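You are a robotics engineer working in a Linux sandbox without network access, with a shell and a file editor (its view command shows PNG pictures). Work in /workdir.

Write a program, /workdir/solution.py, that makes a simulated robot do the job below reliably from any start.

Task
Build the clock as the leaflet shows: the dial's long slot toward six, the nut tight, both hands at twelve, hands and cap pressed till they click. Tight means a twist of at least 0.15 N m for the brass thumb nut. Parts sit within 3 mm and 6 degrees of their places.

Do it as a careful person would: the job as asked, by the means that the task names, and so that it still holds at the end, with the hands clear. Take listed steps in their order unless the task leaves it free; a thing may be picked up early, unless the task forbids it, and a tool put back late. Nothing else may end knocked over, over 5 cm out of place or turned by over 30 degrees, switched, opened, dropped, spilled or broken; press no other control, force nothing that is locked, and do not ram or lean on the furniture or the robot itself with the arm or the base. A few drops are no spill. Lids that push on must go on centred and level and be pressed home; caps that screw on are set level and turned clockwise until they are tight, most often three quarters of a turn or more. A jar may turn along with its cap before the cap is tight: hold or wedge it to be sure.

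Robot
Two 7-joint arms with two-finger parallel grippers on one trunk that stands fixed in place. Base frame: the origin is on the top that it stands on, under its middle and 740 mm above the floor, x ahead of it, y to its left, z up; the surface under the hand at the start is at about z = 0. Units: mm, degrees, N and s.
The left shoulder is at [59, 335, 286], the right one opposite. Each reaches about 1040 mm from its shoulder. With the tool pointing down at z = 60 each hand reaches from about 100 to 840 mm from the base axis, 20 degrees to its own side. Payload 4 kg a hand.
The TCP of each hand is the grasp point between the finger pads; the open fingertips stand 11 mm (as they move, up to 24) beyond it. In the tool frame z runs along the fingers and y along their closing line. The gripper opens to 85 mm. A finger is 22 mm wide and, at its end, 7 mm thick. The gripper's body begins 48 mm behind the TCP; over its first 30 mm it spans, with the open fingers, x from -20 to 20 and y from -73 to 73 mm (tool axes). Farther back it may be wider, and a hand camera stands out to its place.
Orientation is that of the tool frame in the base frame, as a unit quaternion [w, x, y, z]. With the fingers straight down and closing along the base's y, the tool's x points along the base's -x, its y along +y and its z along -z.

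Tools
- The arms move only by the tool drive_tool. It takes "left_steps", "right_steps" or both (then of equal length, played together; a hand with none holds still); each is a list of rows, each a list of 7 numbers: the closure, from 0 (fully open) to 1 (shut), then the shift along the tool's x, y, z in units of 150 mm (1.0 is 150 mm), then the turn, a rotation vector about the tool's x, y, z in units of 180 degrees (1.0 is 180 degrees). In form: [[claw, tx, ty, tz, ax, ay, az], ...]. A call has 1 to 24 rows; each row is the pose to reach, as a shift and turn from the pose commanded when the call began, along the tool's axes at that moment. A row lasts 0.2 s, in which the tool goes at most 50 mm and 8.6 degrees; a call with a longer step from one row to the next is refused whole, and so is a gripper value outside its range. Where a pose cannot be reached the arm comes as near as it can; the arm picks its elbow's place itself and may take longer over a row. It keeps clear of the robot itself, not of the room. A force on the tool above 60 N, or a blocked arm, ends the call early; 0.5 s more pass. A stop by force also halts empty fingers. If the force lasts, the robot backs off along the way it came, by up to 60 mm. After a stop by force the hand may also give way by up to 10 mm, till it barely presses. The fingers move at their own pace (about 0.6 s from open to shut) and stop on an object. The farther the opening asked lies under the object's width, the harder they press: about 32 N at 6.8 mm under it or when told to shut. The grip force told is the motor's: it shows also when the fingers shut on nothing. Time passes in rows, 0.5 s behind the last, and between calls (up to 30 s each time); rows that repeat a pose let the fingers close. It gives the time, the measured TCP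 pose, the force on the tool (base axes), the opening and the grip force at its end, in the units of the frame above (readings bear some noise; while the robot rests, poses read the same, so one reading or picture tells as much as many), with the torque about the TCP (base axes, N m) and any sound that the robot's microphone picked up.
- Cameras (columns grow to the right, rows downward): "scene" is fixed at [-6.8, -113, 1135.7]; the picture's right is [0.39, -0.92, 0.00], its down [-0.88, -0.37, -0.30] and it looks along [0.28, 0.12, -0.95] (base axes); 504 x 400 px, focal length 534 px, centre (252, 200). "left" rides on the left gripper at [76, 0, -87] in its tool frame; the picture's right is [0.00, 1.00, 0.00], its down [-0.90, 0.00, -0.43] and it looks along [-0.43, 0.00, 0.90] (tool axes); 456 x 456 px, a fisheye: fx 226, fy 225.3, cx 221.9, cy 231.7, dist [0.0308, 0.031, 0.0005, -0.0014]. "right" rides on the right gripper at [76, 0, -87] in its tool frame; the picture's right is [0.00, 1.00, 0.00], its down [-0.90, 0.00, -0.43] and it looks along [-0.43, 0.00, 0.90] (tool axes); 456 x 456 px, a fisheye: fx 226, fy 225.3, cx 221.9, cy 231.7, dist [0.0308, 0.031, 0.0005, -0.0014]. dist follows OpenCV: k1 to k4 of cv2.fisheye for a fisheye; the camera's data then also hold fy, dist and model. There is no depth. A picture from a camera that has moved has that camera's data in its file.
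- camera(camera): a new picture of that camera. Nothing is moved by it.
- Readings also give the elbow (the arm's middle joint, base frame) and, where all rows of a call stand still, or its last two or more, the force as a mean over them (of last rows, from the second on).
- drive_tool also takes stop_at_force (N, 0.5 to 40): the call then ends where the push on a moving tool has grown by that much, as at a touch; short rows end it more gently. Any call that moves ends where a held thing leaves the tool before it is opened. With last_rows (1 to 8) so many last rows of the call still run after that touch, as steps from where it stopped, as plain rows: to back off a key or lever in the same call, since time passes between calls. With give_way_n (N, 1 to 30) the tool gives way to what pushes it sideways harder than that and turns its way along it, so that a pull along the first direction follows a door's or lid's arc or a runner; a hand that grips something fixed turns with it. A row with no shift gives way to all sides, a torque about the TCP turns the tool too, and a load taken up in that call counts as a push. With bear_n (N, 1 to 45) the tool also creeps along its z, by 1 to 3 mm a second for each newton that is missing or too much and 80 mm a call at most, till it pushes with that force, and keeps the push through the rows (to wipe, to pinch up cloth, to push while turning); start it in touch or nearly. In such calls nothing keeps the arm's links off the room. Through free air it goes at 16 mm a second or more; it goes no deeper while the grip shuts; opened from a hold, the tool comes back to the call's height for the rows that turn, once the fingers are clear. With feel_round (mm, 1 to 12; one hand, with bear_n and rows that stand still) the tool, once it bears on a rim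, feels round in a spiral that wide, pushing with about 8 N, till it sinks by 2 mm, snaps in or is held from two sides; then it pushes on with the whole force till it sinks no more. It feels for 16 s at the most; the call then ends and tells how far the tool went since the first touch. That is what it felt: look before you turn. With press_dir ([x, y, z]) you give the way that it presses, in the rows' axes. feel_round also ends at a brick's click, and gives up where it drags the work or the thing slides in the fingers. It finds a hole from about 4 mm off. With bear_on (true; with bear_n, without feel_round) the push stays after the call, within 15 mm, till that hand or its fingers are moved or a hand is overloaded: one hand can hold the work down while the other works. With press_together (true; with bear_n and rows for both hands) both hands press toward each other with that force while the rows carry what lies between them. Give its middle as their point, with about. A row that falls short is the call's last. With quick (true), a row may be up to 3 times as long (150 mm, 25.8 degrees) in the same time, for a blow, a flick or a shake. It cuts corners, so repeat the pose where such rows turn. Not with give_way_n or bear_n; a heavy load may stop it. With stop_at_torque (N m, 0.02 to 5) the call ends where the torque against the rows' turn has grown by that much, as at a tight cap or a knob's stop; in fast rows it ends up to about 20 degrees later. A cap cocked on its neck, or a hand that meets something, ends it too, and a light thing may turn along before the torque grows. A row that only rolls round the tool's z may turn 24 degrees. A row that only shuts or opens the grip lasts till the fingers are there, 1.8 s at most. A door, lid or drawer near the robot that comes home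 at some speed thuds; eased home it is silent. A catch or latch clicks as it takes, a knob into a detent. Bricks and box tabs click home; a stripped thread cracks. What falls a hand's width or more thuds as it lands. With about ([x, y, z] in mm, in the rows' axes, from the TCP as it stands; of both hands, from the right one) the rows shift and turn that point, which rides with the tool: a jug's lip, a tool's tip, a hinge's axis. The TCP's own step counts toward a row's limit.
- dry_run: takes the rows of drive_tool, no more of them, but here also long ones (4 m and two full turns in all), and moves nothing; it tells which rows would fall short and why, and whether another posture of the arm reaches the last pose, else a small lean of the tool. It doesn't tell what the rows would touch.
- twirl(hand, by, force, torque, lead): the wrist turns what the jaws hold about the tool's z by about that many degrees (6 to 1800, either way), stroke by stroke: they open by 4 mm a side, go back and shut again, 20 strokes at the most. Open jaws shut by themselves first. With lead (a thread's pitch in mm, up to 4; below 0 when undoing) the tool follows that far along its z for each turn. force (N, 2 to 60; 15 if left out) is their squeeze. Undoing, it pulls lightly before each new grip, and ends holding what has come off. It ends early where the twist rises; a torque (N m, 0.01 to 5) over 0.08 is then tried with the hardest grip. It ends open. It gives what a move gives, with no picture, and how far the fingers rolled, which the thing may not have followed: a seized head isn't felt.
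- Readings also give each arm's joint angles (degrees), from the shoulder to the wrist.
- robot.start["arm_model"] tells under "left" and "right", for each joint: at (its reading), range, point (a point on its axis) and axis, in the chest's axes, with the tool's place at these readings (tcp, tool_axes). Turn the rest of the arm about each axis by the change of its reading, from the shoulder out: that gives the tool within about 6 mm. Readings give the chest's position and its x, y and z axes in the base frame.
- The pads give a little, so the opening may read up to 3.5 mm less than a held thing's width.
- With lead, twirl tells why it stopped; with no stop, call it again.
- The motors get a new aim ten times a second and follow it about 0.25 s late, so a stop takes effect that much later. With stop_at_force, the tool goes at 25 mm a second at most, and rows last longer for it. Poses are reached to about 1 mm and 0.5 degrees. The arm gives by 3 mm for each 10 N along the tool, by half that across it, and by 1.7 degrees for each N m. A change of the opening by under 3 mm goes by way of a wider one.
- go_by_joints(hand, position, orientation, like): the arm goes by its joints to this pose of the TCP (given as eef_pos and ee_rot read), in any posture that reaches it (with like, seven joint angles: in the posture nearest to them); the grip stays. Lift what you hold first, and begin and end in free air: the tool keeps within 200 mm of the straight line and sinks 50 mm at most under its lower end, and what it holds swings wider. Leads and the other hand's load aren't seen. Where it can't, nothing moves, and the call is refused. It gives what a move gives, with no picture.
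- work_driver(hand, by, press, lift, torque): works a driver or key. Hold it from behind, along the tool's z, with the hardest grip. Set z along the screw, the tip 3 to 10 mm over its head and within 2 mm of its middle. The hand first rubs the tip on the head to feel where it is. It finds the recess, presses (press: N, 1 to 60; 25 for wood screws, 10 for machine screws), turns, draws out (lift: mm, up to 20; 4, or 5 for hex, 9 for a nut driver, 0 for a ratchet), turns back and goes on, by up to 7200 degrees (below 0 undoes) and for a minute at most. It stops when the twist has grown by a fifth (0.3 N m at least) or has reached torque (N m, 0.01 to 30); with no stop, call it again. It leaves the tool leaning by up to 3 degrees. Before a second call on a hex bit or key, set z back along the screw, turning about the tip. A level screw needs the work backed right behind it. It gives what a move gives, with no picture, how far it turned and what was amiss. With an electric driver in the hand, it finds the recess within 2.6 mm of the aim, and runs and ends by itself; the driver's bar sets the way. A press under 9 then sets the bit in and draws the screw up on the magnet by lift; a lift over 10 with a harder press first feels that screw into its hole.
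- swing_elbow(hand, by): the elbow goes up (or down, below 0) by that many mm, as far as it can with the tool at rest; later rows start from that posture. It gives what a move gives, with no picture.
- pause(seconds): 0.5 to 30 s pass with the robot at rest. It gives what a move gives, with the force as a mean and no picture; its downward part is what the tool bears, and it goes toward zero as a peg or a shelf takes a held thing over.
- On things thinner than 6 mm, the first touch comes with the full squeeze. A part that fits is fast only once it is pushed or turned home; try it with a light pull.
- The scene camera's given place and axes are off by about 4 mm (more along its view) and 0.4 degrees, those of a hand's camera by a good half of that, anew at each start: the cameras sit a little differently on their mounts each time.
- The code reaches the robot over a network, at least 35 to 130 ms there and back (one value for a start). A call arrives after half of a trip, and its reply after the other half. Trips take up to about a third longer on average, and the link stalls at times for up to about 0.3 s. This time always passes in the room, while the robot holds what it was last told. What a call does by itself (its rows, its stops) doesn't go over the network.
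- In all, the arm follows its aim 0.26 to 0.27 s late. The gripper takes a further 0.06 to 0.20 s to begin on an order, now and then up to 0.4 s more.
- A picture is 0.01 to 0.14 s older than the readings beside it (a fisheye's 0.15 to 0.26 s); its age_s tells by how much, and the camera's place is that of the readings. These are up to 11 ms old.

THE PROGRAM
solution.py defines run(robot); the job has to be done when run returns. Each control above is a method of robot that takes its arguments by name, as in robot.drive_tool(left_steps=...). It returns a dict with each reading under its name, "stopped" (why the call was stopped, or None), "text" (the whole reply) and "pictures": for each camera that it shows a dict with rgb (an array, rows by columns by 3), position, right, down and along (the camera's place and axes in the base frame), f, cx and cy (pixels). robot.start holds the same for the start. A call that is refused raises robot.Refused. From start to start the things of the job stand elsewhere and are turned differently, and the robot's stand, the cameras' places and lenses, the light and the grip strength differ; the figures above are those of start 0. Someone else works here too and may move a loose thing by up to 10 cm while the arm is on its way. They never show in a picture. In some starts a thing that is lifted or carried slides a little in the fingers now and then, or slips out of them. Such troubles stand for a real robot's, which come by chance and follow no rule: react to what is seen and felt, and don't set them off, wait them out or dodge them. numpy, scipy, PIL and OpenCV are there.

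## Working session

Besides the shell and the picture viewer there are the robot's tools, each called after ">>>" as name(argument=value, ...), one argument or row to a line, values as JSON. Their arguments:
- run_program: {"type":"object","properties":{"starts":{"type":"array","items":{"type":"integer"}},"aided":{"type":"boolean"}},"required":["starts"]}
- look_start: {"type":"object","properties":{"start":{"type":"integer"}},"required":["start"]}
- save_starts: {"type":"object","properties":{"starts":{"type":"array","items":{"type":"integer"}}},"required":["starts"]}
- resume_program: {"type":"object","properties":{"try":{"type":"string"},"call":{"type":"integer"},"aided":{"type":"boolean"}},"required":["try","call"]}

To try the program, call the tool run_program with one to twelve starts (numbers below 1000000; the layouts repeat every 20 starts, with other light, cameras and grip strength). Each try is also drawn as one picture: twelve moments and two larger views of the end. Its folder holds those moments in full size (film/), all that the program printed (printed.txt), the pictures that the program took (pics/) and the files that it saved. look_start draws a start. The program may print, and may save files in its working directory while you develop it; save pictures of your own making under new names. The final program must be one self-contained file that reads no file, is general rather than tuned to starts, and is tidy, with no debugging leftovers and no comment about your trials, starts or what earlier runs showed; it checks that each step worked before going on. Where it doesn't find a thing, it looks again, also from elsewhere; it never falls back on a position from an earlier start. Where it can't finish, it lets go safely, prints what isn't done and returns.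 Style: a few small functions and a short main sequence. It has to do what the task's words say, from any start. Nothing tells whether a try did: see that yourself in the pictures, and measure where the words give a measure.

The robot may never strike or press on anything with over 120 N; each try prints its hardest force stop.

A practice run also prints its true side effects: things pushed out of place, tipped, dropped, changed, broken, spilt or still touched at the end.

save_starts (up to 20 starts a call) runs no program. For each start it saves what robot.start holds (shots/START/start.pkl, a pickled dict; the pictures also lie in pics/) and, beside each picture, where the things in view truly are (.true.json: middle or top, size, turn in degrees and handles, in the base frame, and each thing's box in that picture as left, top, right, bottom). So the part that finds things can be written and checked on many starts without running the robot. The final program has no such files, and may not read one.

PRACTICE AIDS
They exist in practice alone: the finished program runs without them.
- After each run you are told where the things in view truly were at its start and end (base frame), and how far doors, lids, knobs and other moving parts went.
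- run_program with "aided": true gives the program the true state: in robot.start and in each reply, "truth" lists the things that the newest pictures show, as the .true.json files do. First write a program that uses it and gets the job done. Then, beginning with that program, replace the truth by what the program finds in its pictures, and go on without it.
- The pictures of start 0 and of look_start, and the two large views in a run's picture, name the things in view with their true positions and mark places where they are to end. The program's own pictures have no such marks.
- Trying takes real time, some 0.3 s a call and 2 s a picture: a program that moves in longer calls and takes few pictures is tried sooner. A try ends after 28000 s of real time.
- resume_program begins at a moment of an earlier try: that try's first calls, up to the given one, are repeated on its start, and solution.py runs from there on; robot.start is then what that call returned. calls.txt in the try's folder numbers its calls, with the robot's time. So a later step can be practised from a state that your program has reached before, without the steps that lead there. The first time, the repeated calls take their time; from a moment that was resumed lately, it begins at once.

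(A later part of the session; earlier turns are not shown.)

```bash
cd /workdir && cat src/a_geo.py src/b_arm.py src/c_plan.py
```

```text
"""Builds the sand dollar clock: dial, nut, twelve beads, hour hand, minute hand, cap.

Lengths are in mm, angles in degrees, forces in N.  A pose is a 4 x 4 matrix in the base frame.
"""
import itertools
from contextlib import contextmanager
from dataclasses import dataclass
from functools import cache, cached_property

import cv2
import numpy as np
from scipy import ndimage
from scipy.sparse.csgraph import dijkstra
from scipy.spatial.transform import Rotation

X, Y, Z = np.eye(3)


class Trouble(Exception):
    """A step did not work."""


# ---------------------------------------------------------------- geometry

def norm(v):
    return np.linalg.norm(v, axis=-1)


def unit(v):
    return v / np.maximum(norm(v), 1e-9)[..., None]


def wrap(angle, period=360):
    return (angle + period / 2) % period - period / 2


def heading(angle):
    """Level unit vectors at these angles from the x axis."""
    a = np.radians(angle)
    return np.stack([np.cos(a), np.sin(a), np.zeros_like(a)], -1)


def bearing(v):
    return np.degrees(np.arctan2(v[..., 1], v[..., 0]))


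def angle_between(a, b):
    return np.degrees(np.arccos(np.clip(np.sum(unit(a) * unit(b), -1), -1, 1)))


def pose(shift=(0, 0, 0), turn=(0, 0, 0)):
    """The pose with this origin and this rotation vector."""
    m = np.eye(4)
    m[:3, :3] = Rotation.from_rotvec(np.array(turn, float), degrees=True).as_matrix()
    m[:3, 3] = shift
    return m


def level(x, y, yaw, z=0.0):
    return pose((x, y, z), yaw * Z)


def levelled(m, z=0.0):
    return level(*m[:2, 3], bearing(m[:3, 0]), z)


def turn_of(m):
    return Rotation.from_matrix(m[..., :3, :3]).as_rotvec(degrees=True)


def inverse(m):
    return np.linalg.inv(m)


def apply(m, points):
    return points @ np.swapaxes(m[..., :3, :3], -1, -2) + (m[..., None, :3, 3] if m.ndim > 2 else m[:3, 3])


def shifted(m, by):
    m = m.copy()
    m[..., :3, 3] += by
    return m


def pointing(yaw, lean=0.0, toward=0.0):
    """A tool that points down, its camera facing along yaw, its wrist leaning toward a bearing."""
    return pose(turn=lean * heading(toward + 90)) @ pose(turn=yaw * Z) @ pose(turn=180 * Y)


def aimed(attitude, target, at=(0, 0, 0)):
    """The tool pose with this attitude that has the target at the point `at` of the tool frame."""
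    m = attitude.copy()
    m[..., :3, 3] = target - attitude[..., :3, :3] @ np.array(at, float)
    return m


def circle(radius, z=0.0, count=24):
    return radius * heading(np.arange(count) * 360 / count) + z * Z


def grid(*axes):
    return np.stack(np.meshgrid(*axes, indexing='ij'), -1).reshape(-1, len(axes)).astype(float)


# ---------------------------------------------------------------- pictures

def colour_gains(picture):
    """Factors that undo a hand camera's colour cast, found from the gripper's dark body in its picture."""
    body = np.mean(picture['rgb'][-66:-16, 130:320], (0, 1))
    return np.array([1.08, 1.02, 0.9]) * body.mean() / body


class View:
    """A hand camera's picture.  `mount` is that camera's correction, shared by all its pictures."""

    def __init__(self, picture, gains, mount, tool, width):
        rgb = np.asarray(picture['rgb'], np.float32)
        unclipped = 1 - (rgb.min(-1, keepdims=True) / 255) ** 8
        self.rgb = np.minimum(rgb * gains ** unclipped, 255).astype(np.float32)
        self.given = pose(picture['position'])
        self.given[:3, :3] = np.array([picture['right'], picture['down'], picture['along']]).T
        self.focal = np.array([picture['f'], picture['fy']])
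        self.centre = np.array([picture['cx'], picture['cy']])
        self.dist = np.array(picture['dist'])
        self.mount, self.tool, self.width = mount, tool, width

    @property
    def frame(self):
        return self.given @ pose(self.mount[:3], self.mount[3:])

    @property
    def origin(self):
        return self.frame[:3, 3]

    def stretch(self, theta):
        return 1 + np.polyval([*self.dist[::-1], 0], theta ** 2)

    def project(self, points):
        frame = self.frame
        v = (points - frame[:3, 3]) @ frame[:3, :3]
        off = np.maximum(norm(v[..., :2]), 1e-9)
        theta = np.arctan2(off, v[..., 2])
        return self.centre + self.focal * v[..., :2] * (theta * self.stretch(theta) / off)[..., None]

    def rays(self, pixels):
        v = (pixels - self.centre) / self.focal
        theta = norm(v)
        for _ in range(10):
            theta = norm(v) / self.stretch(theta)
        return np.concatenate([unit(v) * np.sin(theta)[..., None], np.cos(theta)[..., None]], -1) @ self.frame[:3, :3].T

    def shows(self, pixels):
        """Which of these pixels lie in the picture and are not taken up by the hand itself."""
        column, row = np.moveaxis(np.round(pixels).astype(int), -1, 0)
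        height, width = self.free.shape
        return self.free[np.clip(row, 0, height - 1), np.clip(column, 0, width - 1)] > 0

    @cached_property
    def free(self):
        free = np.zeros(self.rgb.shape[:2], np.uint8)
        cv2.circle(free, tuple(int(c) for c in self.centre), 250, 1, -1)
        free[:3] = free[-3:] = free[:, :3] = free[:, -3:] = 0
        for block in hand_blocks(self.width):
            self.blank(free, apply(self.tool, block))
        return free

    def blank(self, mask, points):
        """Clears the part of a mask that a convex body takes up."""
        cv2.fillConvexPoly(mask, cv2.convexHull(self.project(points).round().astype(np.int32)), 0)

    def hit(self, pixels, z):
        """Where these pixels' rays meet the level plane at height z."""
        rays, origin = self.rays(pixels), self.origin
        return origin + rays * ((z - origin[2]) / np.minimum(rays[..., 2], -1e-3))[..., None]


def sample(image, pixels):
    """The image's values between its pixels."""
    flat = pixels.reshape(-1, 2).astype(np.float32)
    padded = np.resize(flat, (-(-len(flat) // 1024), 1024, 2))
    values = cv2.remap(image.astype(np.float32), padded, None, cv2.INTER_CUBIC, borderMode=cv2.BORDER_REPLICATE)
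    return values.reshape(-1, *image.shape[2:])[:len(flat)].reshape(pixels.shape[:-1] + image.shape[2:])


# ---------------------------------------------------------------- the arms

UPPER_ARM, FOREARM, WRIST_TO_TCP = 420.8, 314.3, 309.5
CAMERA = np.array([76.0, 0.0, -87.0])
SWIVELS = np.arange(-75, 76, 12.5)


def tip_reach(width):
    """How far the fingertips stand beyond the TCP at this opening."""
    return np.sqrt(57.15 ** 2 - (width / 2 - 6) ** 2) - 32.85


def hand_blocks(width):
    """Corners, in the tool frame, of blocks that cover what the hand's camera sees of the hand."""
    tip, gap = tip_reach(width), width / 2
    half = [grid([-12, 12], [gap - 1, gap + 11], [tip + 1, tip - 38]),
            np.vstack([grid([-15, 15], [gap - 1, gap + 23], [tip - 39]), grid([-21, 21], [0, gap + 36], [tip - 85])]),
            grid([-21, 21], [30, 78], [-45, -90]), grid([-21, 40], [0, 50], [-66, -95])]
    return half + [block * [1, -1, 1] for block in half]


def zyz(m):
    """The Euler angles of rotation matrices."""
    return np.degrees(np.stack([np.arctan2(m[..., 1, 2], m[..., 0, 2]), np.arccos(np.clip(m[..., 2, 2], -1, 1)),
                                np.arctan2(m[..., 2, 1], -m[..., 2, 0])], -1))


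class Arm:
    """One arm with its gripper and camera.  `shared` holds the robot's latest reply and all sounds so far."""

    def __init__(self, robot, name, shared):
        self.robot, self.name, self.shared = robot, name, shared
        model = robot.start['arm_model'][name]
        self.side = 1 if name == 'left' else -1
        self.limit = np.array(model['range'])
        self.shoulder = np.array(robot.start['chest position']) + [*model['point'][0][:2], 0]
        self.signs = np.array([-1, 1, 1, 1, 1, 1, 1]) * np.where(np.arange(7) % 2, 1, self.side)
        self.gains, self.mount = colour_gains(robot.start['pictures'][name]), np.zeros(6)
        self.claw = 0.0
        self.aim = self.tool
        self.held = self.other = None

    def read(self, key):
        return np.array(self.shared['reply'][f'{self.name}_{key}'], float)

    @property
    def tool(self):
        m = pose(self.read('eef_pos'))
        m[:3, :3] = Rotation.from_quat(np.roll(self.read('ee_rot'), -1)).as_matrix()
        return m

    @property
    def width(self):
        return float(self.read('gripper_width'))

    @property
    def is_parked(self):
        return self.side * self.tool[1, 3] > 500

    def call(self, control, **arguments):
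        reply = self.shared['reply'] = getattr(self.robot, control)(**arguments)
        self.shared['sounds'] += f" {reply.get('heard') or ''}"
        if reply.get('heard') or reply['stopped']: print('     ~', control, reply.get('heard'), str(reply['stopped'])[:70])  # DEBUG
        return reply

    def postures(self, tools):
        """Joint angles (poses, postures, 7) for tool poses, and each posture's room to its limits and the robot."""
        wrist = (tools[:, :3, 3] - WRIST_TO_TCP * tools[:, :3, 2] - self.shoulder)[:, None]
        span = np.clip(norm(wrist), 150, 734)[..., None]
        along = (UPPER_ARM ** 2 - FOREARM ** 2 + span ** 2) / (2 * span)
        side = unit(np.cross(Z, wrist))
        swing = heading(SWIVELS)
        outward = swing[:, :1] * np.cross(unit(wrist), side) + swing[:, 1:2] * side
        elbow = along * unit(wrist) + np.sqrt(np.maximum(UPPER_ARM ** 2 - along ** 2, 1)) * outward
        upper, fore = unit(elbow), unit(wrist - elbow)
        hinge = unit(np.cross(upper, fore))
        first = zyz(np.stack([np.cross(hinge, upper), hinge, upper], -1))
        last = zyz(np.stack([np.cross(hinge, fore), hinge, fore], -2) @ (tools[:, None, :3, :3] * [-1, -1, 1]))
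        q = np.concatenate([first, angle_between(upper, fore)[..., None], last], -1) * self.signs
        room = np.minimum(q - self.limit[:, 0], self.limit[:, 1] - q)
        room[..., 3] = np.minimum(room[..., 3] * 2, q[..., 3] - 18)
        forearm = self.shoulder + np.linspace(elbow, wrist, 4)
        off_mast = np.hypot(forearm[..., 0] - forearm[..., 0].clip(-120, 0), forearm[..., 1]).min(0)
        off_shoulder = norm((forearm[-1] - self.shoulder * [1, -1, 1])[..., :2])
        return q, np.min([room.min(-1), elbow[..., 2] / 4, (off_mast - 55) / 2, (off_shoulder - 140) / 2], 0)

    def tools_at(self, joints):
        """The tool poses at these joint angles."""
        m = np.tile(pose(self.shoulder), (len(joints), 1, 1))
        for i, length in enumerate([0, UPPER_ARM, 0, FOREARM, 0, WRIST_TO_TCP, 0]):
            turn = np.outer(joints[:, i] * self.signs[i], Y if i % 2 else Z)
            m[:, :3, :3] = m[:, :3, :3] @ Rotation.from_rotvec(turn, degrees=True).as_matrix()
            m[:, :3, 3] += length * m[:, :3, 2]
        return m @ pose(turn=180 * Z)

    def rows(self, goal, pace=40.0, count=1):
        """Rows of drive_tool along the straight line to a pose, at most `pace` long each."""
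        change = inverse(self.aim) @ goal
        shift, turn = change[:3, 3], turn_of(change)
        count = int(np.ceil(max(count, norm(shift) / pace, norm(turn) / 7)))
        return [[self.claw, *(shift * k / count / 150), *(turn * k / count / 180)] for k in range(1, count + 1)]

    def drive(self, rows, **options):
        return drive({self: rows}, **options)

    def line(self, goal, pace=40.0, **options):
        """Moves straight to a pose; tells whether something stopped the hand."""
        return move({self: goal}, pace, **options)

    def miss(self, goal):
        """How far the tool is from a pose; a degree counts as a mm."""
        change = inverse(self.tool) @ goal
        return max(norm(change[:3, 3]), norm(turn_of(change)))

    def open(self, width):
        self.claw = float(np.clip(1 - width / 85, 0, 1))
        self.drive([[self.claw, 0, 0, 0, 0, 0, 0]])

    def roll(self, by, rise=0.0):
        """Turns the tool about its own axis, after drawing it back along that axis."""
        if rise:
            self.line(self.aim @ pose(-rise * Z))
        count = int(abs(by) // 23) + 1
        self.drive([[self.claw, 0, 0, 0, 0, 0, by * k / count / 180] for k in range(1, count + 1)])

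    def look(self):
        picture = self.robot.camera(camera=self.name)['pictures'][self.name]
        return View(picture, self.gains, self.mount, self.tool, self.width)

    def swing(self, goal, joints):
        quaternion = np.roll(Rotation.from_matrix(goal[:3, :3]).as_quat(), 1)
        self.call('go_by_joints', hand=self.name, position=goal[:3, 3].tolist(),
                  orientation=quaternion.tolist(), like=joints.tolist())
        self.aim = goal if self.miss(goal) < 2.5 else self.tool


def drive(rows, **options):
    """Plays rows for one hand or both, and keeps track of the poses that are then commanded."""
    steps = {f'{arm.name}_steps': np.array(rows[arm], float).tolist() for arm in rows}
    reply = next(iter(rows)).call('drive_tool', **steps, **options)
    for arm in rows:
        path = np.vstack([np.zeros(6), np.array(rows[arm])[:, 1:]]) * np.repeat([150, 180], 3)
        if reply['stopped']:
            path = ndimage.zoom(path, (20, 1), order=1)
            change = inverse(arm.aim) @ arm.tool
            path = path[:norm(path - [*change[:3, 3], *turn_of(change)]).argmin() + 1]
        arm.aim = arm.aim @ pose(path[-1, :3], path[-1, 3:])
        astray = arm.miss(arm.aim) > 4 + norm(arm.read('contact_force')) / 2
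        if astray or 'now the measured one' in str(reply['stopped']) or 'bear_n' in options:
            arm.aim = arm.tool
    return reply


def move(goals, pace=40.0, **options):
    """Moves hands straight to their poses, in step; tells whether something stopped them."""
    for _ in range(4):
        count = max(len(arm.rows(goals[arm], pace)) for arm in goals)
        stopped = drive({arm: arm.rows(goals[arm], pace, count)[:24] for arm in goals}, **options)['stopped']
        only_parted = 'left the tool' in str(stopped) and not any(arm.held for arm in goals)
        if (stopped or count <= 24) and not only_parted:
            break
    return bool(stopped)


# ---------------------------------------------------------------- keeping clear

def solid(centre, top, half=(0, 0), radius=0.0, yaw=0.0, bottom=-1000.0):
    """An upright prism: a rectangle with these half sizes, grown by a radius."""
    return [centre[0], centre[1], half[0], half[1], radius, yaw, bottom, top]


MAST = [solid((0, 0), 90, radius=49), solid((-20, 0), 112, (90, 22), 6, bottom=84), solid((-60, 0), 700, (60, 0), 28)]
ROBOT_SOLIDS = MAST + [body for y in (330, -330) for body in (
    solid((60, y), 150, radius=48), solid((30, y), 105, (17, 30)), solid((60, y), 340, radius=62, bottom=140))]


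def distance_to(solids, points):
    """Each point's distance to the nearest solid; below zero inside."""
    nearest = np.full(points.shape[:-1], np.inf)
    for x, y, half_x, half_y, radius, yaw, bottom, top in solids:
        c, s, _ = heading(yaw)
        dx, dy = points[..., 0] - x, points[..., 1] - y
        u, v = np.abs(c * dx + s * dy) - half_x, np.abs(c * dy - s * dx) - half_y
        aside = np.hypot(np.maximum(u, 0), np.maximum(v, 0)) + np.minimum(np.maximum(u, v), 0) - radius
        above = np.maximum(points[..., 2] - top, bottom - points[..., 2])
        outside = np.hypot(np.maximum(aside, 0), np.maximum(above, 0))
        nearest = np.minimum(nearest, outside + np.minimum(np.maximum(aside, above), 0))
    return nearest


def hand_spheres(width):
    """Spheres (x, y, z, radius) in the tool frame that outline fingers, linkage, camera and wrist."""
    tip, gap = tip_reach(width), width / 2
    half = np.vstack([grid([-11, 0, 11], [gap, gap + 7], [tip], [0]),
                      grid([-10, 10], [gap + 1, gap + 7], [tip - 11, tip - 24], [1.5]),
                      grid([-7, 7], [gap + 8], [tip - 43], [10]),
                      grid([-7, 7], [gap + 20], [tip - 60], [13]),
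                      grid([0], [44 + gap / 4], [-58, -80], [22]),
                      grid([62], [28], [-160], [28])])
    return np.vstack([half, half * [1, -1, 1, 1], grid([0], [0], [-90, -130, -180, -240, -310], [48]),
                      [[*CAMERA, 14], [84, 0, -103, 26], [50, 0, -120, 25]]])


def hand_solids(arm):
    """Solids that cover a hand where it is now."""
    spheres = hand_spheres(arm.width)
    return [solid(at, at[2] + radius, radius=radius, bottom=at[2] - radius)
            for at, radius in zip(apply(arm.tool, spheres[:, :3]), spheres[:, 3]) if radius > 9]


def clearance(tools, width, solids, floor=25.0):
    """How far the hand stays from the solids that rise over a floor; below zero where it meets that floor."""
    spheres = hand_spheres(width).astype(np.float32)
    centres = apply(tools.astype(np.float32), spheres[:, :3])
    room = (distance_to([s for s in solids if s[-1] > floor + 0.5], centres) - spheres[:, 3]).min(-1)
    return np.where((centres[..., 2] - spheres[:, 3]).min(-1) > floor + 0.3, room, -1)


def crowding(tools, width, solids, floor):
    """The cost of the lack of room about these poses."""
    room = clearance(tools, width, solids, floor)
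    return np.where(room > 0.3, np.maximum(10 - room, 0) / 2, np.inf)


def lean_of(tools):
    return angle_between(tools[..., :3, 2], -Z)


def posture_costs(arm, routes, travel=1 / 40):
    """Joint angles at the start of each route (a few poses linked by straight lines) and their cost."""
    count, length = routes.shape[:2]
    joints, room = arm.postures(routes.reshape(-1, 4, 4))
    joints, room = joints.reshape(count, length, -1, 7), room.reshape(count, length, -1).min(1)
    jump = np.abs(joints - joints[:, :1]).max((1, 3))
    cost = (np.maximum(28 - room, 0) / 5 + np.abs(SWIVELS) / 40 + np.maximum(jump - 30, 0) / 15
            + np.maximum(15 - np.abs(joints[..., 5]).min(1), 0) / 5
            + np.abs(joints[:, 0] - arm.read('joint angles')).max(-1) * travel)
    return joints[:, 0], np.where((room > 7) & (jump < 90), cost, np.inf)


def from_above(tools, height=45):
    """Routes that come straight down to these poses."""
    return np.stack([shifted(tools, height * Z), tools], -3)


def effort(arm, routes):
    return posture_costs(arm, routes.reshape(-1, *routes.shape[-3:]), 0)[1].min(1).reshape(routes.shape[:-3])


LOOSE_THINGS = solid((0, 0), 32, radius=2000)
CHANCE = np.random.default_rng(0)


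def keeps_clear(arm, way, ends, solids, margin=25):
    """Whether a way keeps this far off the solids; near the two ends it may come as close as they do."""
    things = [body for body in solids if body not in ROBOT_SOLIDS] + [LOOSE_THINGS]
    for bodies, gap in ((ROBOT_SOLIDS, margin / 5), (things, margin)):
        room = clearance(np.concatenate([ends, way]), arm.width, bodies, -100)
        away = norm((way - ends[:, None])[..., :3, 3])
        wanted = room[:2, None] * np.where(room[:2, None] < 0, np.clip(2 - away / 60, 0, 2), 1) + away / 8
        if np.any(room[2:] < np.minimum(wanted.min(0) - 3, gap)):
            return False
    return True


def stations(arm, ends, angles):
    """The two ends of a way and poses at which it might turn, with the joint angles at each."""
    shares = np.r_[0, 0, 1, 1, CHANCE.uniform(-0.3, 1.3, 90).clip(0, 1)][:, None]
    blend = angles[0] + shares * (angles[1] - angles[0])
    poses = arm.tools_at(blend)
    poses[:4] = shifted(ends[[0, 0, 1, 1]], np.outer([50, 130, 50, 130], Z))
    poses[4:, :3, 3] = ends[0, :3, 3] + shares[4:] * (ends[1] - ends[0])[:3, 3] + CHANCE.normal(0, 80, (90, 3))
    poses[4:, 0, 3] = np.minimum(poses[4:, 0, 3], 380)
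    poses[4::2, 0, 3] = CHANCE.uniform(180, 380, 45)
    poses[4:, 2, 3] = CHANCE.uniform(110, 260, 90)
    options, room = arm.postures(poses)
    nearest = range(len(poses)), (np.abs(options - blend[:, None]).sum(-1) + 500 * (room < 3)).argmin(1)
    usable = room[nearest] > 3
    return np.concatenate([ends, poses[usable]]), np.concatenate([angles, options[nearest][usable]])


def find_way(arm, ends, angles, solids, margin):
    """The stations of a short way by the joints that keeps clear, neither straying nor sagging; None if there is none."""
    poses, angles = stations(arm, ends, angles)
    shares = np.linspace(0, 1, 21)[:, None]

    @cache
    def is_free(a):
        return keeps_clear(arm, poses[a:a + 1], ends, solids, margin)

    @cache
    def is_open(a, b):
        way = arm.tools_at(angles[a] + shares * (angles[b] - angles[a]))
        way = shifted(way, (1 - shares) * (poses[a] - way[0])[:3, 3] + shares * (poses[b] - way[-1])[:3, 3])
        points = way[:, :3, 3]
        return (norm(points - points[0] - shares * (points[-1] - points[0])).max() < 150
                and points[[0, -1], 2].min() - points[:, 2].min() < 25 and keeps_clear(arm, way, ends, solids, margin))

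    lengths = norm(angles[:, None] - angles) + 40
    for _ in range(600):
        following, path = dijkstra(lengths, indices=1, return_predecessors=True)[1], [0]
        while path[-1] not in (1, -9999):
            path.append(following[path[-1]])
        if path[-1] != 1:
            break
        closed = next(((k, slice(None)) for k in path[1:-1] if not is_free(k)), None)
        closed = closed or next((leg for leg in itertools.pairwise(path) if not is_open(*leg)), None)
        if closed is None:
            return [(poses[k], angles[k]) for k in path[1:]]
        lengths[closed] = lengths[closed[::-1]] = 0
    return None


def swing_to(arm, goal, joints, solids):
    """Takes the hand to a pose, straight or by a way that is clear; tells whether it got there."""
    ends, now = np.array([arm.tool, goal]), arm.read('joint angles')
    solids = solids + hand_solids(arm.other) * (not arm.other.is_parked)
    change = inverse(arm.tool) @ goal
    straight = np.array([arm.tool @ pose(change[:3, 3] * t, turn_of(change) * t) for t in np.linspace(0, 1, 25)])
    if np.abs(joints - now).max() < 35 and keeps_clear(arm, straight, ends, solids):
        arm.line(goal)
    else:
        ways = (find_way(arm, ends, np.array([now, joints]), solids, margin) for margin in (25, 10))
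        way = next(filter(None, ways), [])
        if not way or len(way) > 3: print("   legs", len(way) or None, arm.name, ends[:, :3, 3].round().tolist(), now.round().tolist(), joints.round().tolist(), arm.width)  # DEBUG
        try:
            for station in way:
                arm.swing(*station)
        except arm.robot.Refused as why:
            print("REFUSED", arm.name, why, arm.read('joint angles').round(), station[1].round(), station[0][:3, 3])  # DEBUG
            arm.line(shifted(arm.aim, np.clip(220 - arm.aim[2, 3], 0, 40) * Z), stop_at_force=6)
            return False
    return arm.miss(goal) < 5


def go(arm, routes, costs, solids):
    """Takes the hand to the start of the cheapest route that it can follow; returns that route's index."""
    routes = np.array(routes)
    routes = routes[:, None] if routes.ndim == 3 else routes
    costs = np.array(np.broadcast_to(costs, len(routes)), float)
    for _ in range(8):
        usable = np.flatnonzero(np.isfinite(costs))
        if not len(usable):
            break
        joints, total = posture_costs(arm, routes[usable])
        total += costs[usable, None]
        i, j = np.unravel_index(total.argmin(), total.shape)
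        if not np.isfinite(total[i, j]):
            break
        chosen = usable[i]
        if swing_to(arm, routes[chosen, 0], joints[i, j], solids):
            return chosen
        costs += 8 * np.exp(-norm(turn_of(inverse(routes[chosen, 0]) @ routes[:, 0])) / 40)
    raise Trouble(f'the {arm.name} hand cannot get there')


LEANS = [(0, 0)] + list(itertools.product((12, 24, 36, 48), range(0, 360, 30)))
ATTITUDES = np.array([pointing(yaw, *lean) for yaw in range(0, 360, 20) for lean in LEANS])


CLOSE = grid([60, 15], [-65, 65], [60, 100])


def look_at(arm, target, solids, places=CLOSE, others=(), across=None):
    """A picture with the target at one of these places of the tool frame.

    It is taken from another side than the `others`, and square to the axis `across`.
    """
    tools = np.concatenate([aimed(ATTITUDES, target, at) for at in places])
    sights = apply(tools, CAMERA[None])[:, 0] - target
    costs = lean_of(tools) / 5 + norm(sights) / 15
    if across is not None:
        costs += np.abs(angle_between(sights, across) - 90)
    for view in others:
        costs += np.maximum(50 - angle_between(sights, view.origin - target), 0) / 3
    go(arm, tools, np.where(clearance(tools, arm.width, solids) > 10, costs, np.inf), solids)
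    return arm.look()


def park(arm, solids):
    """Takes a hand out of the other one's way."""
    spot = np.array([300, 600 * arm.side, 270])
    if norm(arm.tool[:3, 3] - spot) > 40:
        tools = aimed(ATTITUDES, spot)
        go(arm, tools, lean_of(tools) / 3, solids)


def look_around(arm, target, solids):
    """Six pictures from above a point, between which the wrist turns through nearly a full circle."""
    tools = aimed(ATTITUDES, target, (0, 0, 125))
    go(arm, tools, np.where(clearance(tools, arm.width, solids) > 12, lean_of(tools) / 3, np.inf), solids)
    views = []
    way = 1 if arm.read('joint angles')[6] < 0 else -1
    for k, joint in enumerate(way * np.linspace(-150, 150, 6)):
        arm.roll((joint - arm.read('joint angles')[6]) * arm.side, -30 * (k == 3))
        views.append(arm.look())
    return views
```

```bash
cd /workdir && cat src/d_see.py src/e_parts.py src/f_back.py
```

```text
# ---------------------------------------------------------------- fitting outlines to pictures

BRIGHT, RED, BLUE, LOCAL = (1 / 3, 1 / 3, 1 / 3), (1, 0, 0), (0, 0, 1), (0, 0, 0)


def plan_view(view, centre, half, step, slope=np.eye(4)):
    """Points of a square grid, their colours in the picture, and which of them it shows."""
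    ticks = np.arange(-half, half + step / 2, step)
    points = centre + apply(slope, grid(ticks, ticks, [0])).reshape(len(ticks), len(ticks), 3)
    pixels = view.project(points)
    return points, sample(view.rgb, pixels).clip(0, 255), view.shows(pixels)


def find_edges(view, points, tangents, mix, reach):
    """Near these points of an outline, the pixels where a mix of colours rises most steeply outward.

    The mix LOCAL stands for the difference between the colours outside and inside.
    """
    pixels = view.project(points)
    normals = unit((view.project(points + 0.1 * tangents) - pixels)[:, ::-1] * [-1, 1])
    steps = np.arange(-reach - 1, reach + 1.1, 0.25)
    colours = sample(view.rgb, pixels[:, None] + steps[:, None] * normals[:, None])
    mix = np.where(mix.any(1)[:, None], mix, unit(colours[:, -4:].mean(1) - colours[:, :4].mean(1)))
    slope = ndimage.gaussian_filter1d(np.sum(colours * mix[:, None], -1), 2, order=1)[:, 4:-4]
    peak = slope.argmax(1)
    inside = np.clip(peak, 1, slope.shape[1] - 2)
    a, b, c = (slope[np.arange(len(peak)), inside + k] for k in (-1, 0, 1))
    offset = steps[inside + 4] + 0.125 * (a - c) / np.minimum(a - 2 * b + c, -1e-6)
    shown = view.shows(pixels - 2 * normals) & view.shows(pixels + 2 * normals)
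    return pixels + offset[:, None] * normals, normals, shown & (peak == inside) & (b > 0.6), shown


def fit_pose(views, outline, start, spread, frame=None, reaches=(4, 3, 2, 1.5)):
    """Moves a thing until outline(view, pose), given in the thing's own frame, lies on the pictures' edges.

    `spread` tells how far it may shift and turn along the axes of `frame`; six more numbers let the
    camera's mount change too.  Returns the pose and the share of the outline in view that has an edge.
    """
    frame = start if frame is None else frame
    mount, values = views[0].mount.copy(), np.zeros(len(spread))
    stiffness = np.diag(1 / np.array(spread, float) ** 2)

    def place(trial):
        if len(trial) > 6:
            views[0].mount[:] = mount + trial[6:]
        return frame @ pose(trial[:3], trial[3:6]) @ inverse(frame) @ start

    for reach in reaches:
        now, found, shown = place(values), [], 0
        for view in views:
            points, tangents, mix = outline(view, now)
            pixels, normals, good, seen = find_edges(view, apply(now, points), tangents @ now[:3, :3].T, mix, reach)
            found.append((view, points[good], pixels[good], normals[good]))
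            shown += seen.sum()

        def misses(trial):
            at = place(trial)
            return np.concatenate([np.sum((v.project(apply(at, p)) - u) * n, -1) for v, p, u, n in found])

        for _ in range(4):
            miss = misses(values)
            slope = np.array([(misses(values + step) - miss) * 1e3 for step in np.eye(len(values)) / 1e3])
            weighted = slope / (1 + (4 * miss / reach) ** 2)
            values -= np.linalg.solve(weighted @ slope.T + stiffness, weighted @ miss + stiffness @ values)
    return place(values), np.sum(np.abs(misses(values)) < 0.8) / max(shown, 20)


def rings(centres, radius, mix, count):
    """The outline of level circles."""
    spokes = circle(1, 0, count)
    points = (np.reshape(centres, (-1, 1, 3)) + radius * spokes).reshape(-1, 3)
    return points, np.resize(np.cross(Z, spokes), points.shape), np.resize(mix, points.shape)


def joined(*outlines):
    return [np.vstack(part) for part in zip(*outlines)]


def sight(eye, target):
    """Axes right, down and along of a straight look at a target."""
    along = unit(target - eye)
    right = unit(np.cross(along, [0.6, 0.8, 0.05]))
    return np.array([right, np.cross(along, right), along])


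def silhouette(pieces, view, at, mix, spacing=1.0):
    """The outline of a body made of convex pieces, as this picture shows it at this pose."""
    eye = apply(inverse(at), view.origin)
    axes = sight(eye, pieces[0].mean(0))

    def flat(points):
        v = (points - eye) @ axes.T
        return (100 * v[:, :2] / v[:, 2:]).astype(np.float32)

    loops = [piece[cv2.convexHull(flat(piece), clockwise=True, returnPoints=False)[:, 0]] for piece in pieces]
    outlines = []
    for loop in loops:
        closed = np.vstack([loop, loop[:1]])
        way = np.append(0, np.cumsum(norm(np.diff(flat(closed), axis=0))))
        stops = np.arange(0, way[-1], spacing * 100 / norm(eye))
        points = np.stack([np.interp(stops, way, column) for column in closed.T], -1)
        tangents = unit(np.diff(closed, axis=0))[np.searchsorted(way, stops, 'right') - 1]
        free = np.array([all(cv2.pointPolygonTest(flat(other), tuple(map(float, p)), True) < -0.5
                             for other in loops if other is not loop) for p in flat(points)])
        outlines.append((points[free], tangents[free], np.tile(mix, (free.sum(), 1))))
    return joined(*outlines)


# ---------------------------------------------------------------- the small parts

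def shares(rgb):
    """Red, green and blue as shares of their sum."""
    return np.moveaxis((rgb + 5) / (rgb.sum(-1, keepdims=True) + 15), -1, 0)


def is_green(rgb):
    r, g, b = shares(rgb)
    return (g - np.maximum(r, b) > 0.045) & (b - r < 0.08)


def is_blue(rgb):
    r, g, b = shares(rgb)
    return b - np.maximum(r, g) > 0.15


def is_red(rgb):
    r, g, b = shares(rgb)
    return (r - 2 * g + b > 0.1) & (r - b > 0.12)


def is_brass(rgb):
    r, g, b = shares(rgb)
    return (g - b > 0.185) & (r > g - 0.02) & (r - 2 * g + b < 0.03)


def is_black(rgb):
    r, _, b = shares(rgb)
    grey = rgb.mean(-1).astype(np.uint8)
    return (grey < 0.58 * cv2.medianBlur(grey, len(grey) // 10 * 2 + 1)) & (np.abs(r - b) < 0.1)


def lathed(*profile, count=24):
    return np.vstack([circle(radius, z, count) for radius, z in profile])


def pointer(root, widest, length):
    """A clock hand: its hub, and its blade along x."""
    edge = np.array([[5, root, 0], [0.7 * length, widest, 0], [length, 0.1, 0]])
    blade = np.vstack([edge, edge * [1, -1, 1]])
    return [lathed((8, 0), (8, 6.4)), np.vstack([blade, blade + 1.3 * Z])]


@dataclass(eq=False)
class Kind:
    """A kind of part.  Its frame lies in the middle of its foot, with z up along its axis.

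    `tips` is the height over its foot at which the fingertips end when they hold it.
    """
    name: str
    coloured: object
    pieces: list
    tips: float
    bore: float = 0.0
    mix: tuple = LOCAL

    def __post_init__(self):
        self.points = np.vstack(self.pieces)
        self.radius, self.height = self.pieces[0][:, 0].max(), self.pieces[0][:, 2].max()
        self.has_blade = len(self.pieces) > 1
        self.middle, self.flip = self.height / 2 * Z, pose(self.height * Z, 180 * X)
        self.centre = self.middle + self.has_blade * self.points[:, 0].max() / 3 * X
        self.span = norm(self.points - self.centre).max()

    def outline(self, view, at):
        parts = [silhouette(self.pieces, view, at, self.mix)]
        eye = unit(apply(inverse(at), view.origin) - self.middle)
        if self.bore and abs(eye[2]) > 0.3:
            face = (eye[2] > 0) * self.height * Z
            points, tangents, mix = rings(face, self.bore, BRIGHT, 16)
            parts.append((points, tangents * np.sign(eye[2]), mix))
        return joined(*parts)


BEAD = [lathed((8, 0), (8.8, 0.8), (8.8, 14.5), (8.1, 16.4), (6.3, 18), (3.3, 18.9))]
ORANGE = Kind('orange bead', is_red, BEAD, 7.5, mix=(-0.6, 0.8, -0.2))
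BLUE_BEAD = Kind('blue bead', is_blue, BEAD, 7.5)
GREEN = Kind('green bead', is_green, BEAD, 7.5, mix=(0.6, -0.8, 0.2))
NUMERALS = [ORANGE if hour == 0 else GREEN if hour % 3 else BLUE_BEAD for hour in range(12)]
NUT = Kind('nut', is_brass, [lathed((11.6, 0), (11.6, 9))], 1.5, 4.25)
CAP = Kind('cap', is_brass, [lathed((6.9, 0), (6.9, 9.1), (4, 11.8))], 2)
HOUR = Kind('hour hand', is_black, pointer(3.4, 5.1, 50), 1, 2.9)
MINUTE = Kind('minute hand', is_red, pointer(2.3, 3.5, 72), 1, 1.65)
CELL = 0.7


def tilt_of(poses):
    return angle_between(poses[..., :3, 2], Z)


def turned(*angles):
    """Attitudes for all combinations of these turns about z, y and x."""
    angles = grid(*angles)
    poses = np.tile(np.eye(4), (len(angles), 1, 1))
    poses[:, :3, :3] = Rotation.from_euler('ZYX', angles, degrees=True).as_matrix()
    return poses


SPINS = turned(np.arange(0, 360, 15), [0], [0])


def leaning_attitudes(kind, yaw):
    """The ways in which a part may lean or lie; a blade points roughly along yaw."""
    if kind.has_blade:
        yaws = yaw + np.add.outer([0, 180], np.arange(-10, 11, 5)).ravel()
        return turned(yaws, [-14, 0, 14], [-80, -40, 0, 40, 80, 180])
    return turned(np.arange(0, 360, 15), [20, 35, 50, 70, 90] if kind is NUT else [25, 60, 90, 180], [0])


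def edge_field(image, faint):
    """Two channels that give the doubled direction of edges; all but faint edges count alike."""
    along, across = (np.atleast_3d(ndimage.gaussian_filter(image, 1, order, axes=(0, 1))) for order in ((1, 0), (0, 1)))
    a, b, mixed = (along ** 2).sum(-1), (across ** 2).sum(-1), (along * across).sum(-1)
    return np.dstack([a - b, 2 * mixed]) / (a + b + faint ** 2)[..., None]


def cast(eye, points, centre):
    """The cells of a plan view about a centre in which an eye sees these points."""
    return (eye + (points - eye) * (centre[2] - eye[2]) / (points[:, 2:] - eye[2]) - centre)[:, :2] / CELL


def template(kind, eye, at, centre):
    """Weights for a plan view's edges and colour that add up to 1 where it shows the part."""
    half = int(kind.span * 1.25 / CELL) + 5
    shape = np.zeros((2 * half + 1,) * 2, np.uint8)
    for piece in kind.pieces:
        corners = (16 * (cast(eye, apply(at, piece), centre)[:, ::-1] + half)).astype(np.int32)
        cv2.fillConvexPoly(shape, cv2.convexHull(corners), 255, cv2.LINE_AA, 4)
    shape = shape.astype(np.float32) / 255
    edges = edge_field(shape, 0.3)
    border = cv2.dilate(shape, np.ones((7, 7))) - shape
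    return np.dstack([0.7 * edges / norm(edges).sum(), 0.3 * (shape / shape.sum() - border / border.sum())])


def match(kind, views, near, attitudes, reach, rise=10):
    """For each attitude, the pose near a point at which the part matches the pictures best, and how well."""
    poses = aimed(attitudes, near, kind.centre)
    shifts = grid(*[np.arange(-reach, reach + 0.1)] * 2, np.arange(-rise, rise + 1, 2))
    scores = np.zeros((len(poses), len(shifts)), np.float32)
    for view in views:
        cells = cast(view.origin, near + shifts, near).round().astype(int)
        margin = np.abs(cells).max()
        _, rgb, shown = plan_view(view, near, (margin + int(kind.span * 1.25 / CELL) + 5) * CELL, CELL)
        field = (np.dstack([edge_field(rgb, 3), kind.coloured(rgb)]) * shown[..., None]).astype(np.float32)
        for score, at in zip(scores, poses):
            response = cv2.matchTemplate(field, template(kind, view.origin, at, near).astype(np.float32), cv2.TM_CCORR)
            score += response[tuple((cells + margin).T)] / len(views)
    return shifted(poses, shifts[scores.argmax(1)]), scores.max(1)


def refine(kind, views, guess, rise=3.0, tipping=0.01):
    spread = (3, 3, rise, tipping, tipping, 10 if kind.has_blade else 0.01)
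    return fit_pose(views, kind.outline, guess, spread, guess @ pose(kind.middle), (2.5, 2, 1.5, 1.5))


def upright_attitudes(kind):
    return turned(np.arange(0, 360 if kind.has_blade else 1, 3), [0], [0])


def oddness(kind, tilt):
    """How unlikely a part is to rest at this tilt."""
    if kind.has_blade or kind is NUT or abs(tilt - 90) < 12:
        return 0.1
    return 0.2 if kind is CAP and tilt > 168 else 0.35


def measure(kind, views, near, reach=20):
    """A part's pose from close pictures; None if they don't show it near that point."""
    poses, scores = match(kind, views, near, upright_attitudes(kind), reach)
    if scores.max() < 0.36:
        return None
    guess = poses[scores.argmax()]
    best, share = refine(kind, views, guess)
    best_score = share + scores.max()
    DEBUG.append((0, round(share, 2), round(float(scores.max()), 2)))  # DEBUG
    if share < 0.88:
        poses, scores = match(kind, views, apply(guess, kind.centre), leaning_attitudes(kind, bearing(guess[:3, 0])), 14)
        for _ in range(3):
            guess = poses[scores.argmax()]
            at, share = refine(kind, views, guess, tipping=10)
            score = share + scores.max() - oddness(kind, tilt_of(at))
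            DEBUG.append((round(float(tilt_of(at))), round(share, 2), round(float(scores.max()), 2)))  # DEBUG
            if score > best_score:
                best, best_score = at, score
            scores[angle_between(poses[:, :3, 2], guess[:3, 2]) < 30] = 0
    return best if best_score > 1.1 else None


def measure_held(kind, view, grip):
    """A held part's pose in the tool frame, starting from what it was, and the share of its outline seen there."""
    guess = view.tool @ grip
    turns = turned(np.arange(-24, 25, 2) if kind.has_blade else [0], [0], [0])
    poses, scores = match(kind, [view], apply(guess, kind.centre), guess @ turns, 12 if kind.has_blade else 5, 0)
    guess = poses[scores.argmax()]
    ray = unit(apply(guess, kind.middle) - view.origin)
    guess = shifted(guess, ray * (apply(view.tool @ grip, kind.middle) - apply(guess, kind.middle))[2] / ray[2])
    spread = (2, 1, 0.2, 0.01, 0.01, 10 if kind.has_blade else 0.01)
    frame = aimed(view.tool, apply(guess, kind.middle))
    at, share = fit_pose([view], kind.outline, guess, spread, frame, (2.5, 2, 1.5, 1.5))
    return inverse(view.tool) @ at, share
DEBUG = []  # DEBUG


# ---------------------------------------------------------------- the back and the dial

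BACK_TOP, BACK_RADIUS, HUB_TOP = 22.0, 124.0, 34.0
SOCKET_RING, SOCKET_RADIUS, SOCKET_FLOOR = 100.0, 9.45, 15.7
SOCKETS = SOCKET_RING * heading(-30.0 * np.arange(12))
SEATED_BEAD = np.maximum(BEAD[0] + SOCKET_FLOOR * Z, (-99, -99, BACK_TOP))
FLAT = (10, 10, 0.01, 0.001, 0.001, 10)


def warmth(rgb):
    """About 0 for the table, 0.13 for pine, 0.27 for oak and 0.4 for brass."""
    r, _, b = shares(rgb)
    return r - b


def ring_mean(values, shown, step, inner, outer):
    """Around each cell, the mean of the shown values between two radii."""
    ticks = np.arange(-np.ceil(outer / step), np.ceil(outer / step) + 1) * step
    radius = np.hypot(*np.meshgrid(ticks, ticks))
    kernel = ((radius >= inner) & (radius <= outer)).astype(np.float32)
    total, count = (cv2.filter2D(v.astype(np.float32), -1, kernel / kernel.sum(), borderType=cv2.BORDER_CONSTANT)
                    for v in (values * shown, shown))
    return total / np.maximum(count, 0.45)


def back_outline(view, at, filled=()):
    """The back's rim and sockets.  Its x axis points to twelve; `filled` lists the hours that have a bead."""
    empty = np.setdiff1d(np.arange(12), filled)
    beads = [silhouette([SEATED_BEAD + SOCKETS[hour]], view, at, NUMERALS[hour].mix, 5) for hour in filled]
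    return joined(rings(BACK_TOP * Z, BACK_RADIUS, BLUE, 90),
                  rings(SOCKETS[empty] + BACK_TOP * Z, SOCKET_RADIUS, BRIGHT, 16), *beads)


def spot_back(view):
    """The rough pose of the oak back, up to a turn of whole hours; None if the picture lacks it."""
    points, rgb, shown = plan_view(view, view.origin * [1, 1, 0] + BACK_TOP * Z, 380, 2.5)
    oak = np.clip(warmth(rgb) / 0.22, 0, 1) * ~is_red(rgb)
    score = ring_mean(oak, shown, 2.5, 100, 122) - ring_mean(oak, shown, 2.5, 127, 140)
    score += np.minimum(score, 0.5) + ring_mean(oak, shown, 2.5, 80, 122) - 1
    centre = points[np.unravel_index(score.argmax(), score.shape)]
    if score.max() < 0.4:
        return None
    turns = np.arange(0, 360, 1.5)
    pixels = view.project(centre + SOCKET_RING * heading(turns)[:, None] + circle(5, 0, 6))
    colour = np.log(sample(view.rgb, pixels).clip(0) + 20).mean(1)
    shown = view.shows(pixels).all(1)
    dark = norm(colour - np.percentile(colour[shown], [70, 50, 50], axis=0).diagonal())
    wave = np.sum((dark - dark[shown].mean()) * shown * np.exp(12j * np.radians(turns)))
    return level(*centre[:2], np.degrees(np.angle(wave)) / 12)


def turned_to_twelve(views, back):
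    """The back's pose turned by whole hours so that its x axis points to the brass hanger."""
    patch = grid(np.arange(128, 148, 3), np.arange(-10, 11, 4), [1])
    options = [back @ level(0, 0, 30 * hour) for hour in range(12)]
    brass = np.zeros(12)
    for view in views:
        pixels = view.project(apply(np.array(options), patch))
        shown = view.shows(pixels) & (norm(view.hit(pixels, BACK_TOP)[..., :2] - back[:2, 3]) > BACK_RADIUS + 3)
        brass += np.sum(is_brass(sample(view.rgb, pixels).clip(0)) & shown, 1) / np.maximum(shown.sum(1), 10)
    order = np.argsort(brass)
    return options[order[-1]], (brass[order[-1]] - brass[order[-2]]) / len(views)


DIAL_RADIUS, DIAL_THICKNESS, DIAL_TOP = 75.0, 4.0, 38.0
DISC = lathed((DIAL_RADIUS, 0), (DIAL_RADIUS, DIAL_THICKNESS), count=120)


def oval(angle, middle, length, width):
    """The outline of a mark on the dial that lies along a spoke."""
    spokes, at = circle(1, 0, 12), level(0, 0, angle, DIAL_THICKNESS)
    tangents = unit(np.cross(Z, spokes) * [length, width, 0]) @ at[:3, :3].T
    return apply(at, middle * X + spokes * [length, width, 0]), tangents, np.resize(RED, spokes.shape)


MARKS = [oval(180, 34.5, 9.2, 1.9)] + [oval(side * angle, *size) for side in (1, -1) for angle, *size in
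                                       ((15.6, 47.2, 3, 3), (68, 48.5, 5.7, 1.7), (144, 46.3, 5.7, 1.7))]


def dial_outline(view, at):
    """The dial's rim and marks.  Its x axis points away from the long slot."""
    return joined(rings(DIAL_THICKNESS * Z, DIAL_RADIUS - 0.3, LOCAL, 90), *MARKS)


def is_teal(rgb):
    r, g, b = shares(rgb)
    return np.minimum(g, b) - r > 0.06


def dial_turn(views, at):
    """The dial's pose turned about its axis so that its marks lie on dark places."""
    options = at @ turned(range(360), [0], [0])
    points, tangents, _ = joined(*MARKS)
    outward = np.cross(tangents, Z)
    contrast = np.zeros(len(options))
    for view in views:
        inner, outer = (view.project(apply(options, points + step * outward)) for step in (-1.5, 3))
        rise = np.log(sample(view.rgb[..., 0], outer).clip(20) / sample(view.rgb[..., 0], inner).clip(20))
        contrast += np.mean(rise.clip(-0.3, 0.3) * view.shows(inner) * view.shows(outer), 1)
    return options[contrast.argmax()]


def spot_dial(views, near, half, step, slopes=(np.eye(4),)):
    """The rough pose, up to a turn about its axis, at which the pictures best show the dial's teal border."""
    best, found = 0.6, None
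    for z, slope in itertools.product(range(4, 60, 12), slopes):
        score = 0
        for view in views:
            points, rgb, shown = plan_view(view, near * [1, 1, 0] + z * Z, half, step, slope)
            teal = is_teal(rgb)
            score += np.maximum(sum(sign * ring_mean(teal, shown, step, *radii)
                                    for sign, *radii in ((1, 64, 74), (-1, 78, 90), (-1, 0, 55))), 0)
        if score.max() > best:
            middle = points[np.unravel_index(score.argmax(), score.shape)]
            best, found = score.max(), aimed(slope, middle, DIAL_THICKNESS * Z)
    print('   spot', None if found is None else (found[:3, 3], tilt_of(found).round()), round(best, 2))  # DEBUG
    return found


def measure_dial(views, near):
    """The pose of the dial, which may lean, from close pictures; None if they don't show it."""
    slopes = [np.eye(4)] + [pose(turn=tilt * way) for tilt in (12, 24) for way in circle(1, 0, 8)]
    at = spot_dial(views, near, 150, 3, slopes)
    if at is None:
        return None
    rim = rings(DIAL_THICKNESS * Z, DIAL_RADIUS - 0.3, RED, 90)
    at, _ = fit_pose(views, lambda *_: rim, at, (10, 10, 10, 8, 8, 0.01), reaches=(8, 6, 4, 2))
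    at, share = fit_pose(views, dial_outline, dial_turn(views, at), (5, 5, 5, 3, 3, 10))
    print('   dial', at[:3, 3], bearing(at[:3, 0]).round(1), tilt_of(at).round(1), round(share, 2))  # DEBUG
    if tilt_of(at) < 2.5:
        at, share = fit_pose(views, dial_outline, levelled(at, at[2, 3]), (5, 5, 5, 0.001, 0.001, 5))
    return at if share > 0.45 else None


def sight_back(views, filled):
    """Where one of these pictures shows the back best; None if none does."""
    fits = [fit_pose([view], lambda *at: back_outline(*at, filled), guess, (10, 10, 10, 1, 1, 10), reaches=(6, 4, 2, 1.5))
            for view in views for guess in [spot_back(view)] if guess is not None]
    at, share = max(fits, key=lambda fit: fit[1], default=(None, 0))
    return levelled(at) if share > 0.5 else None
```

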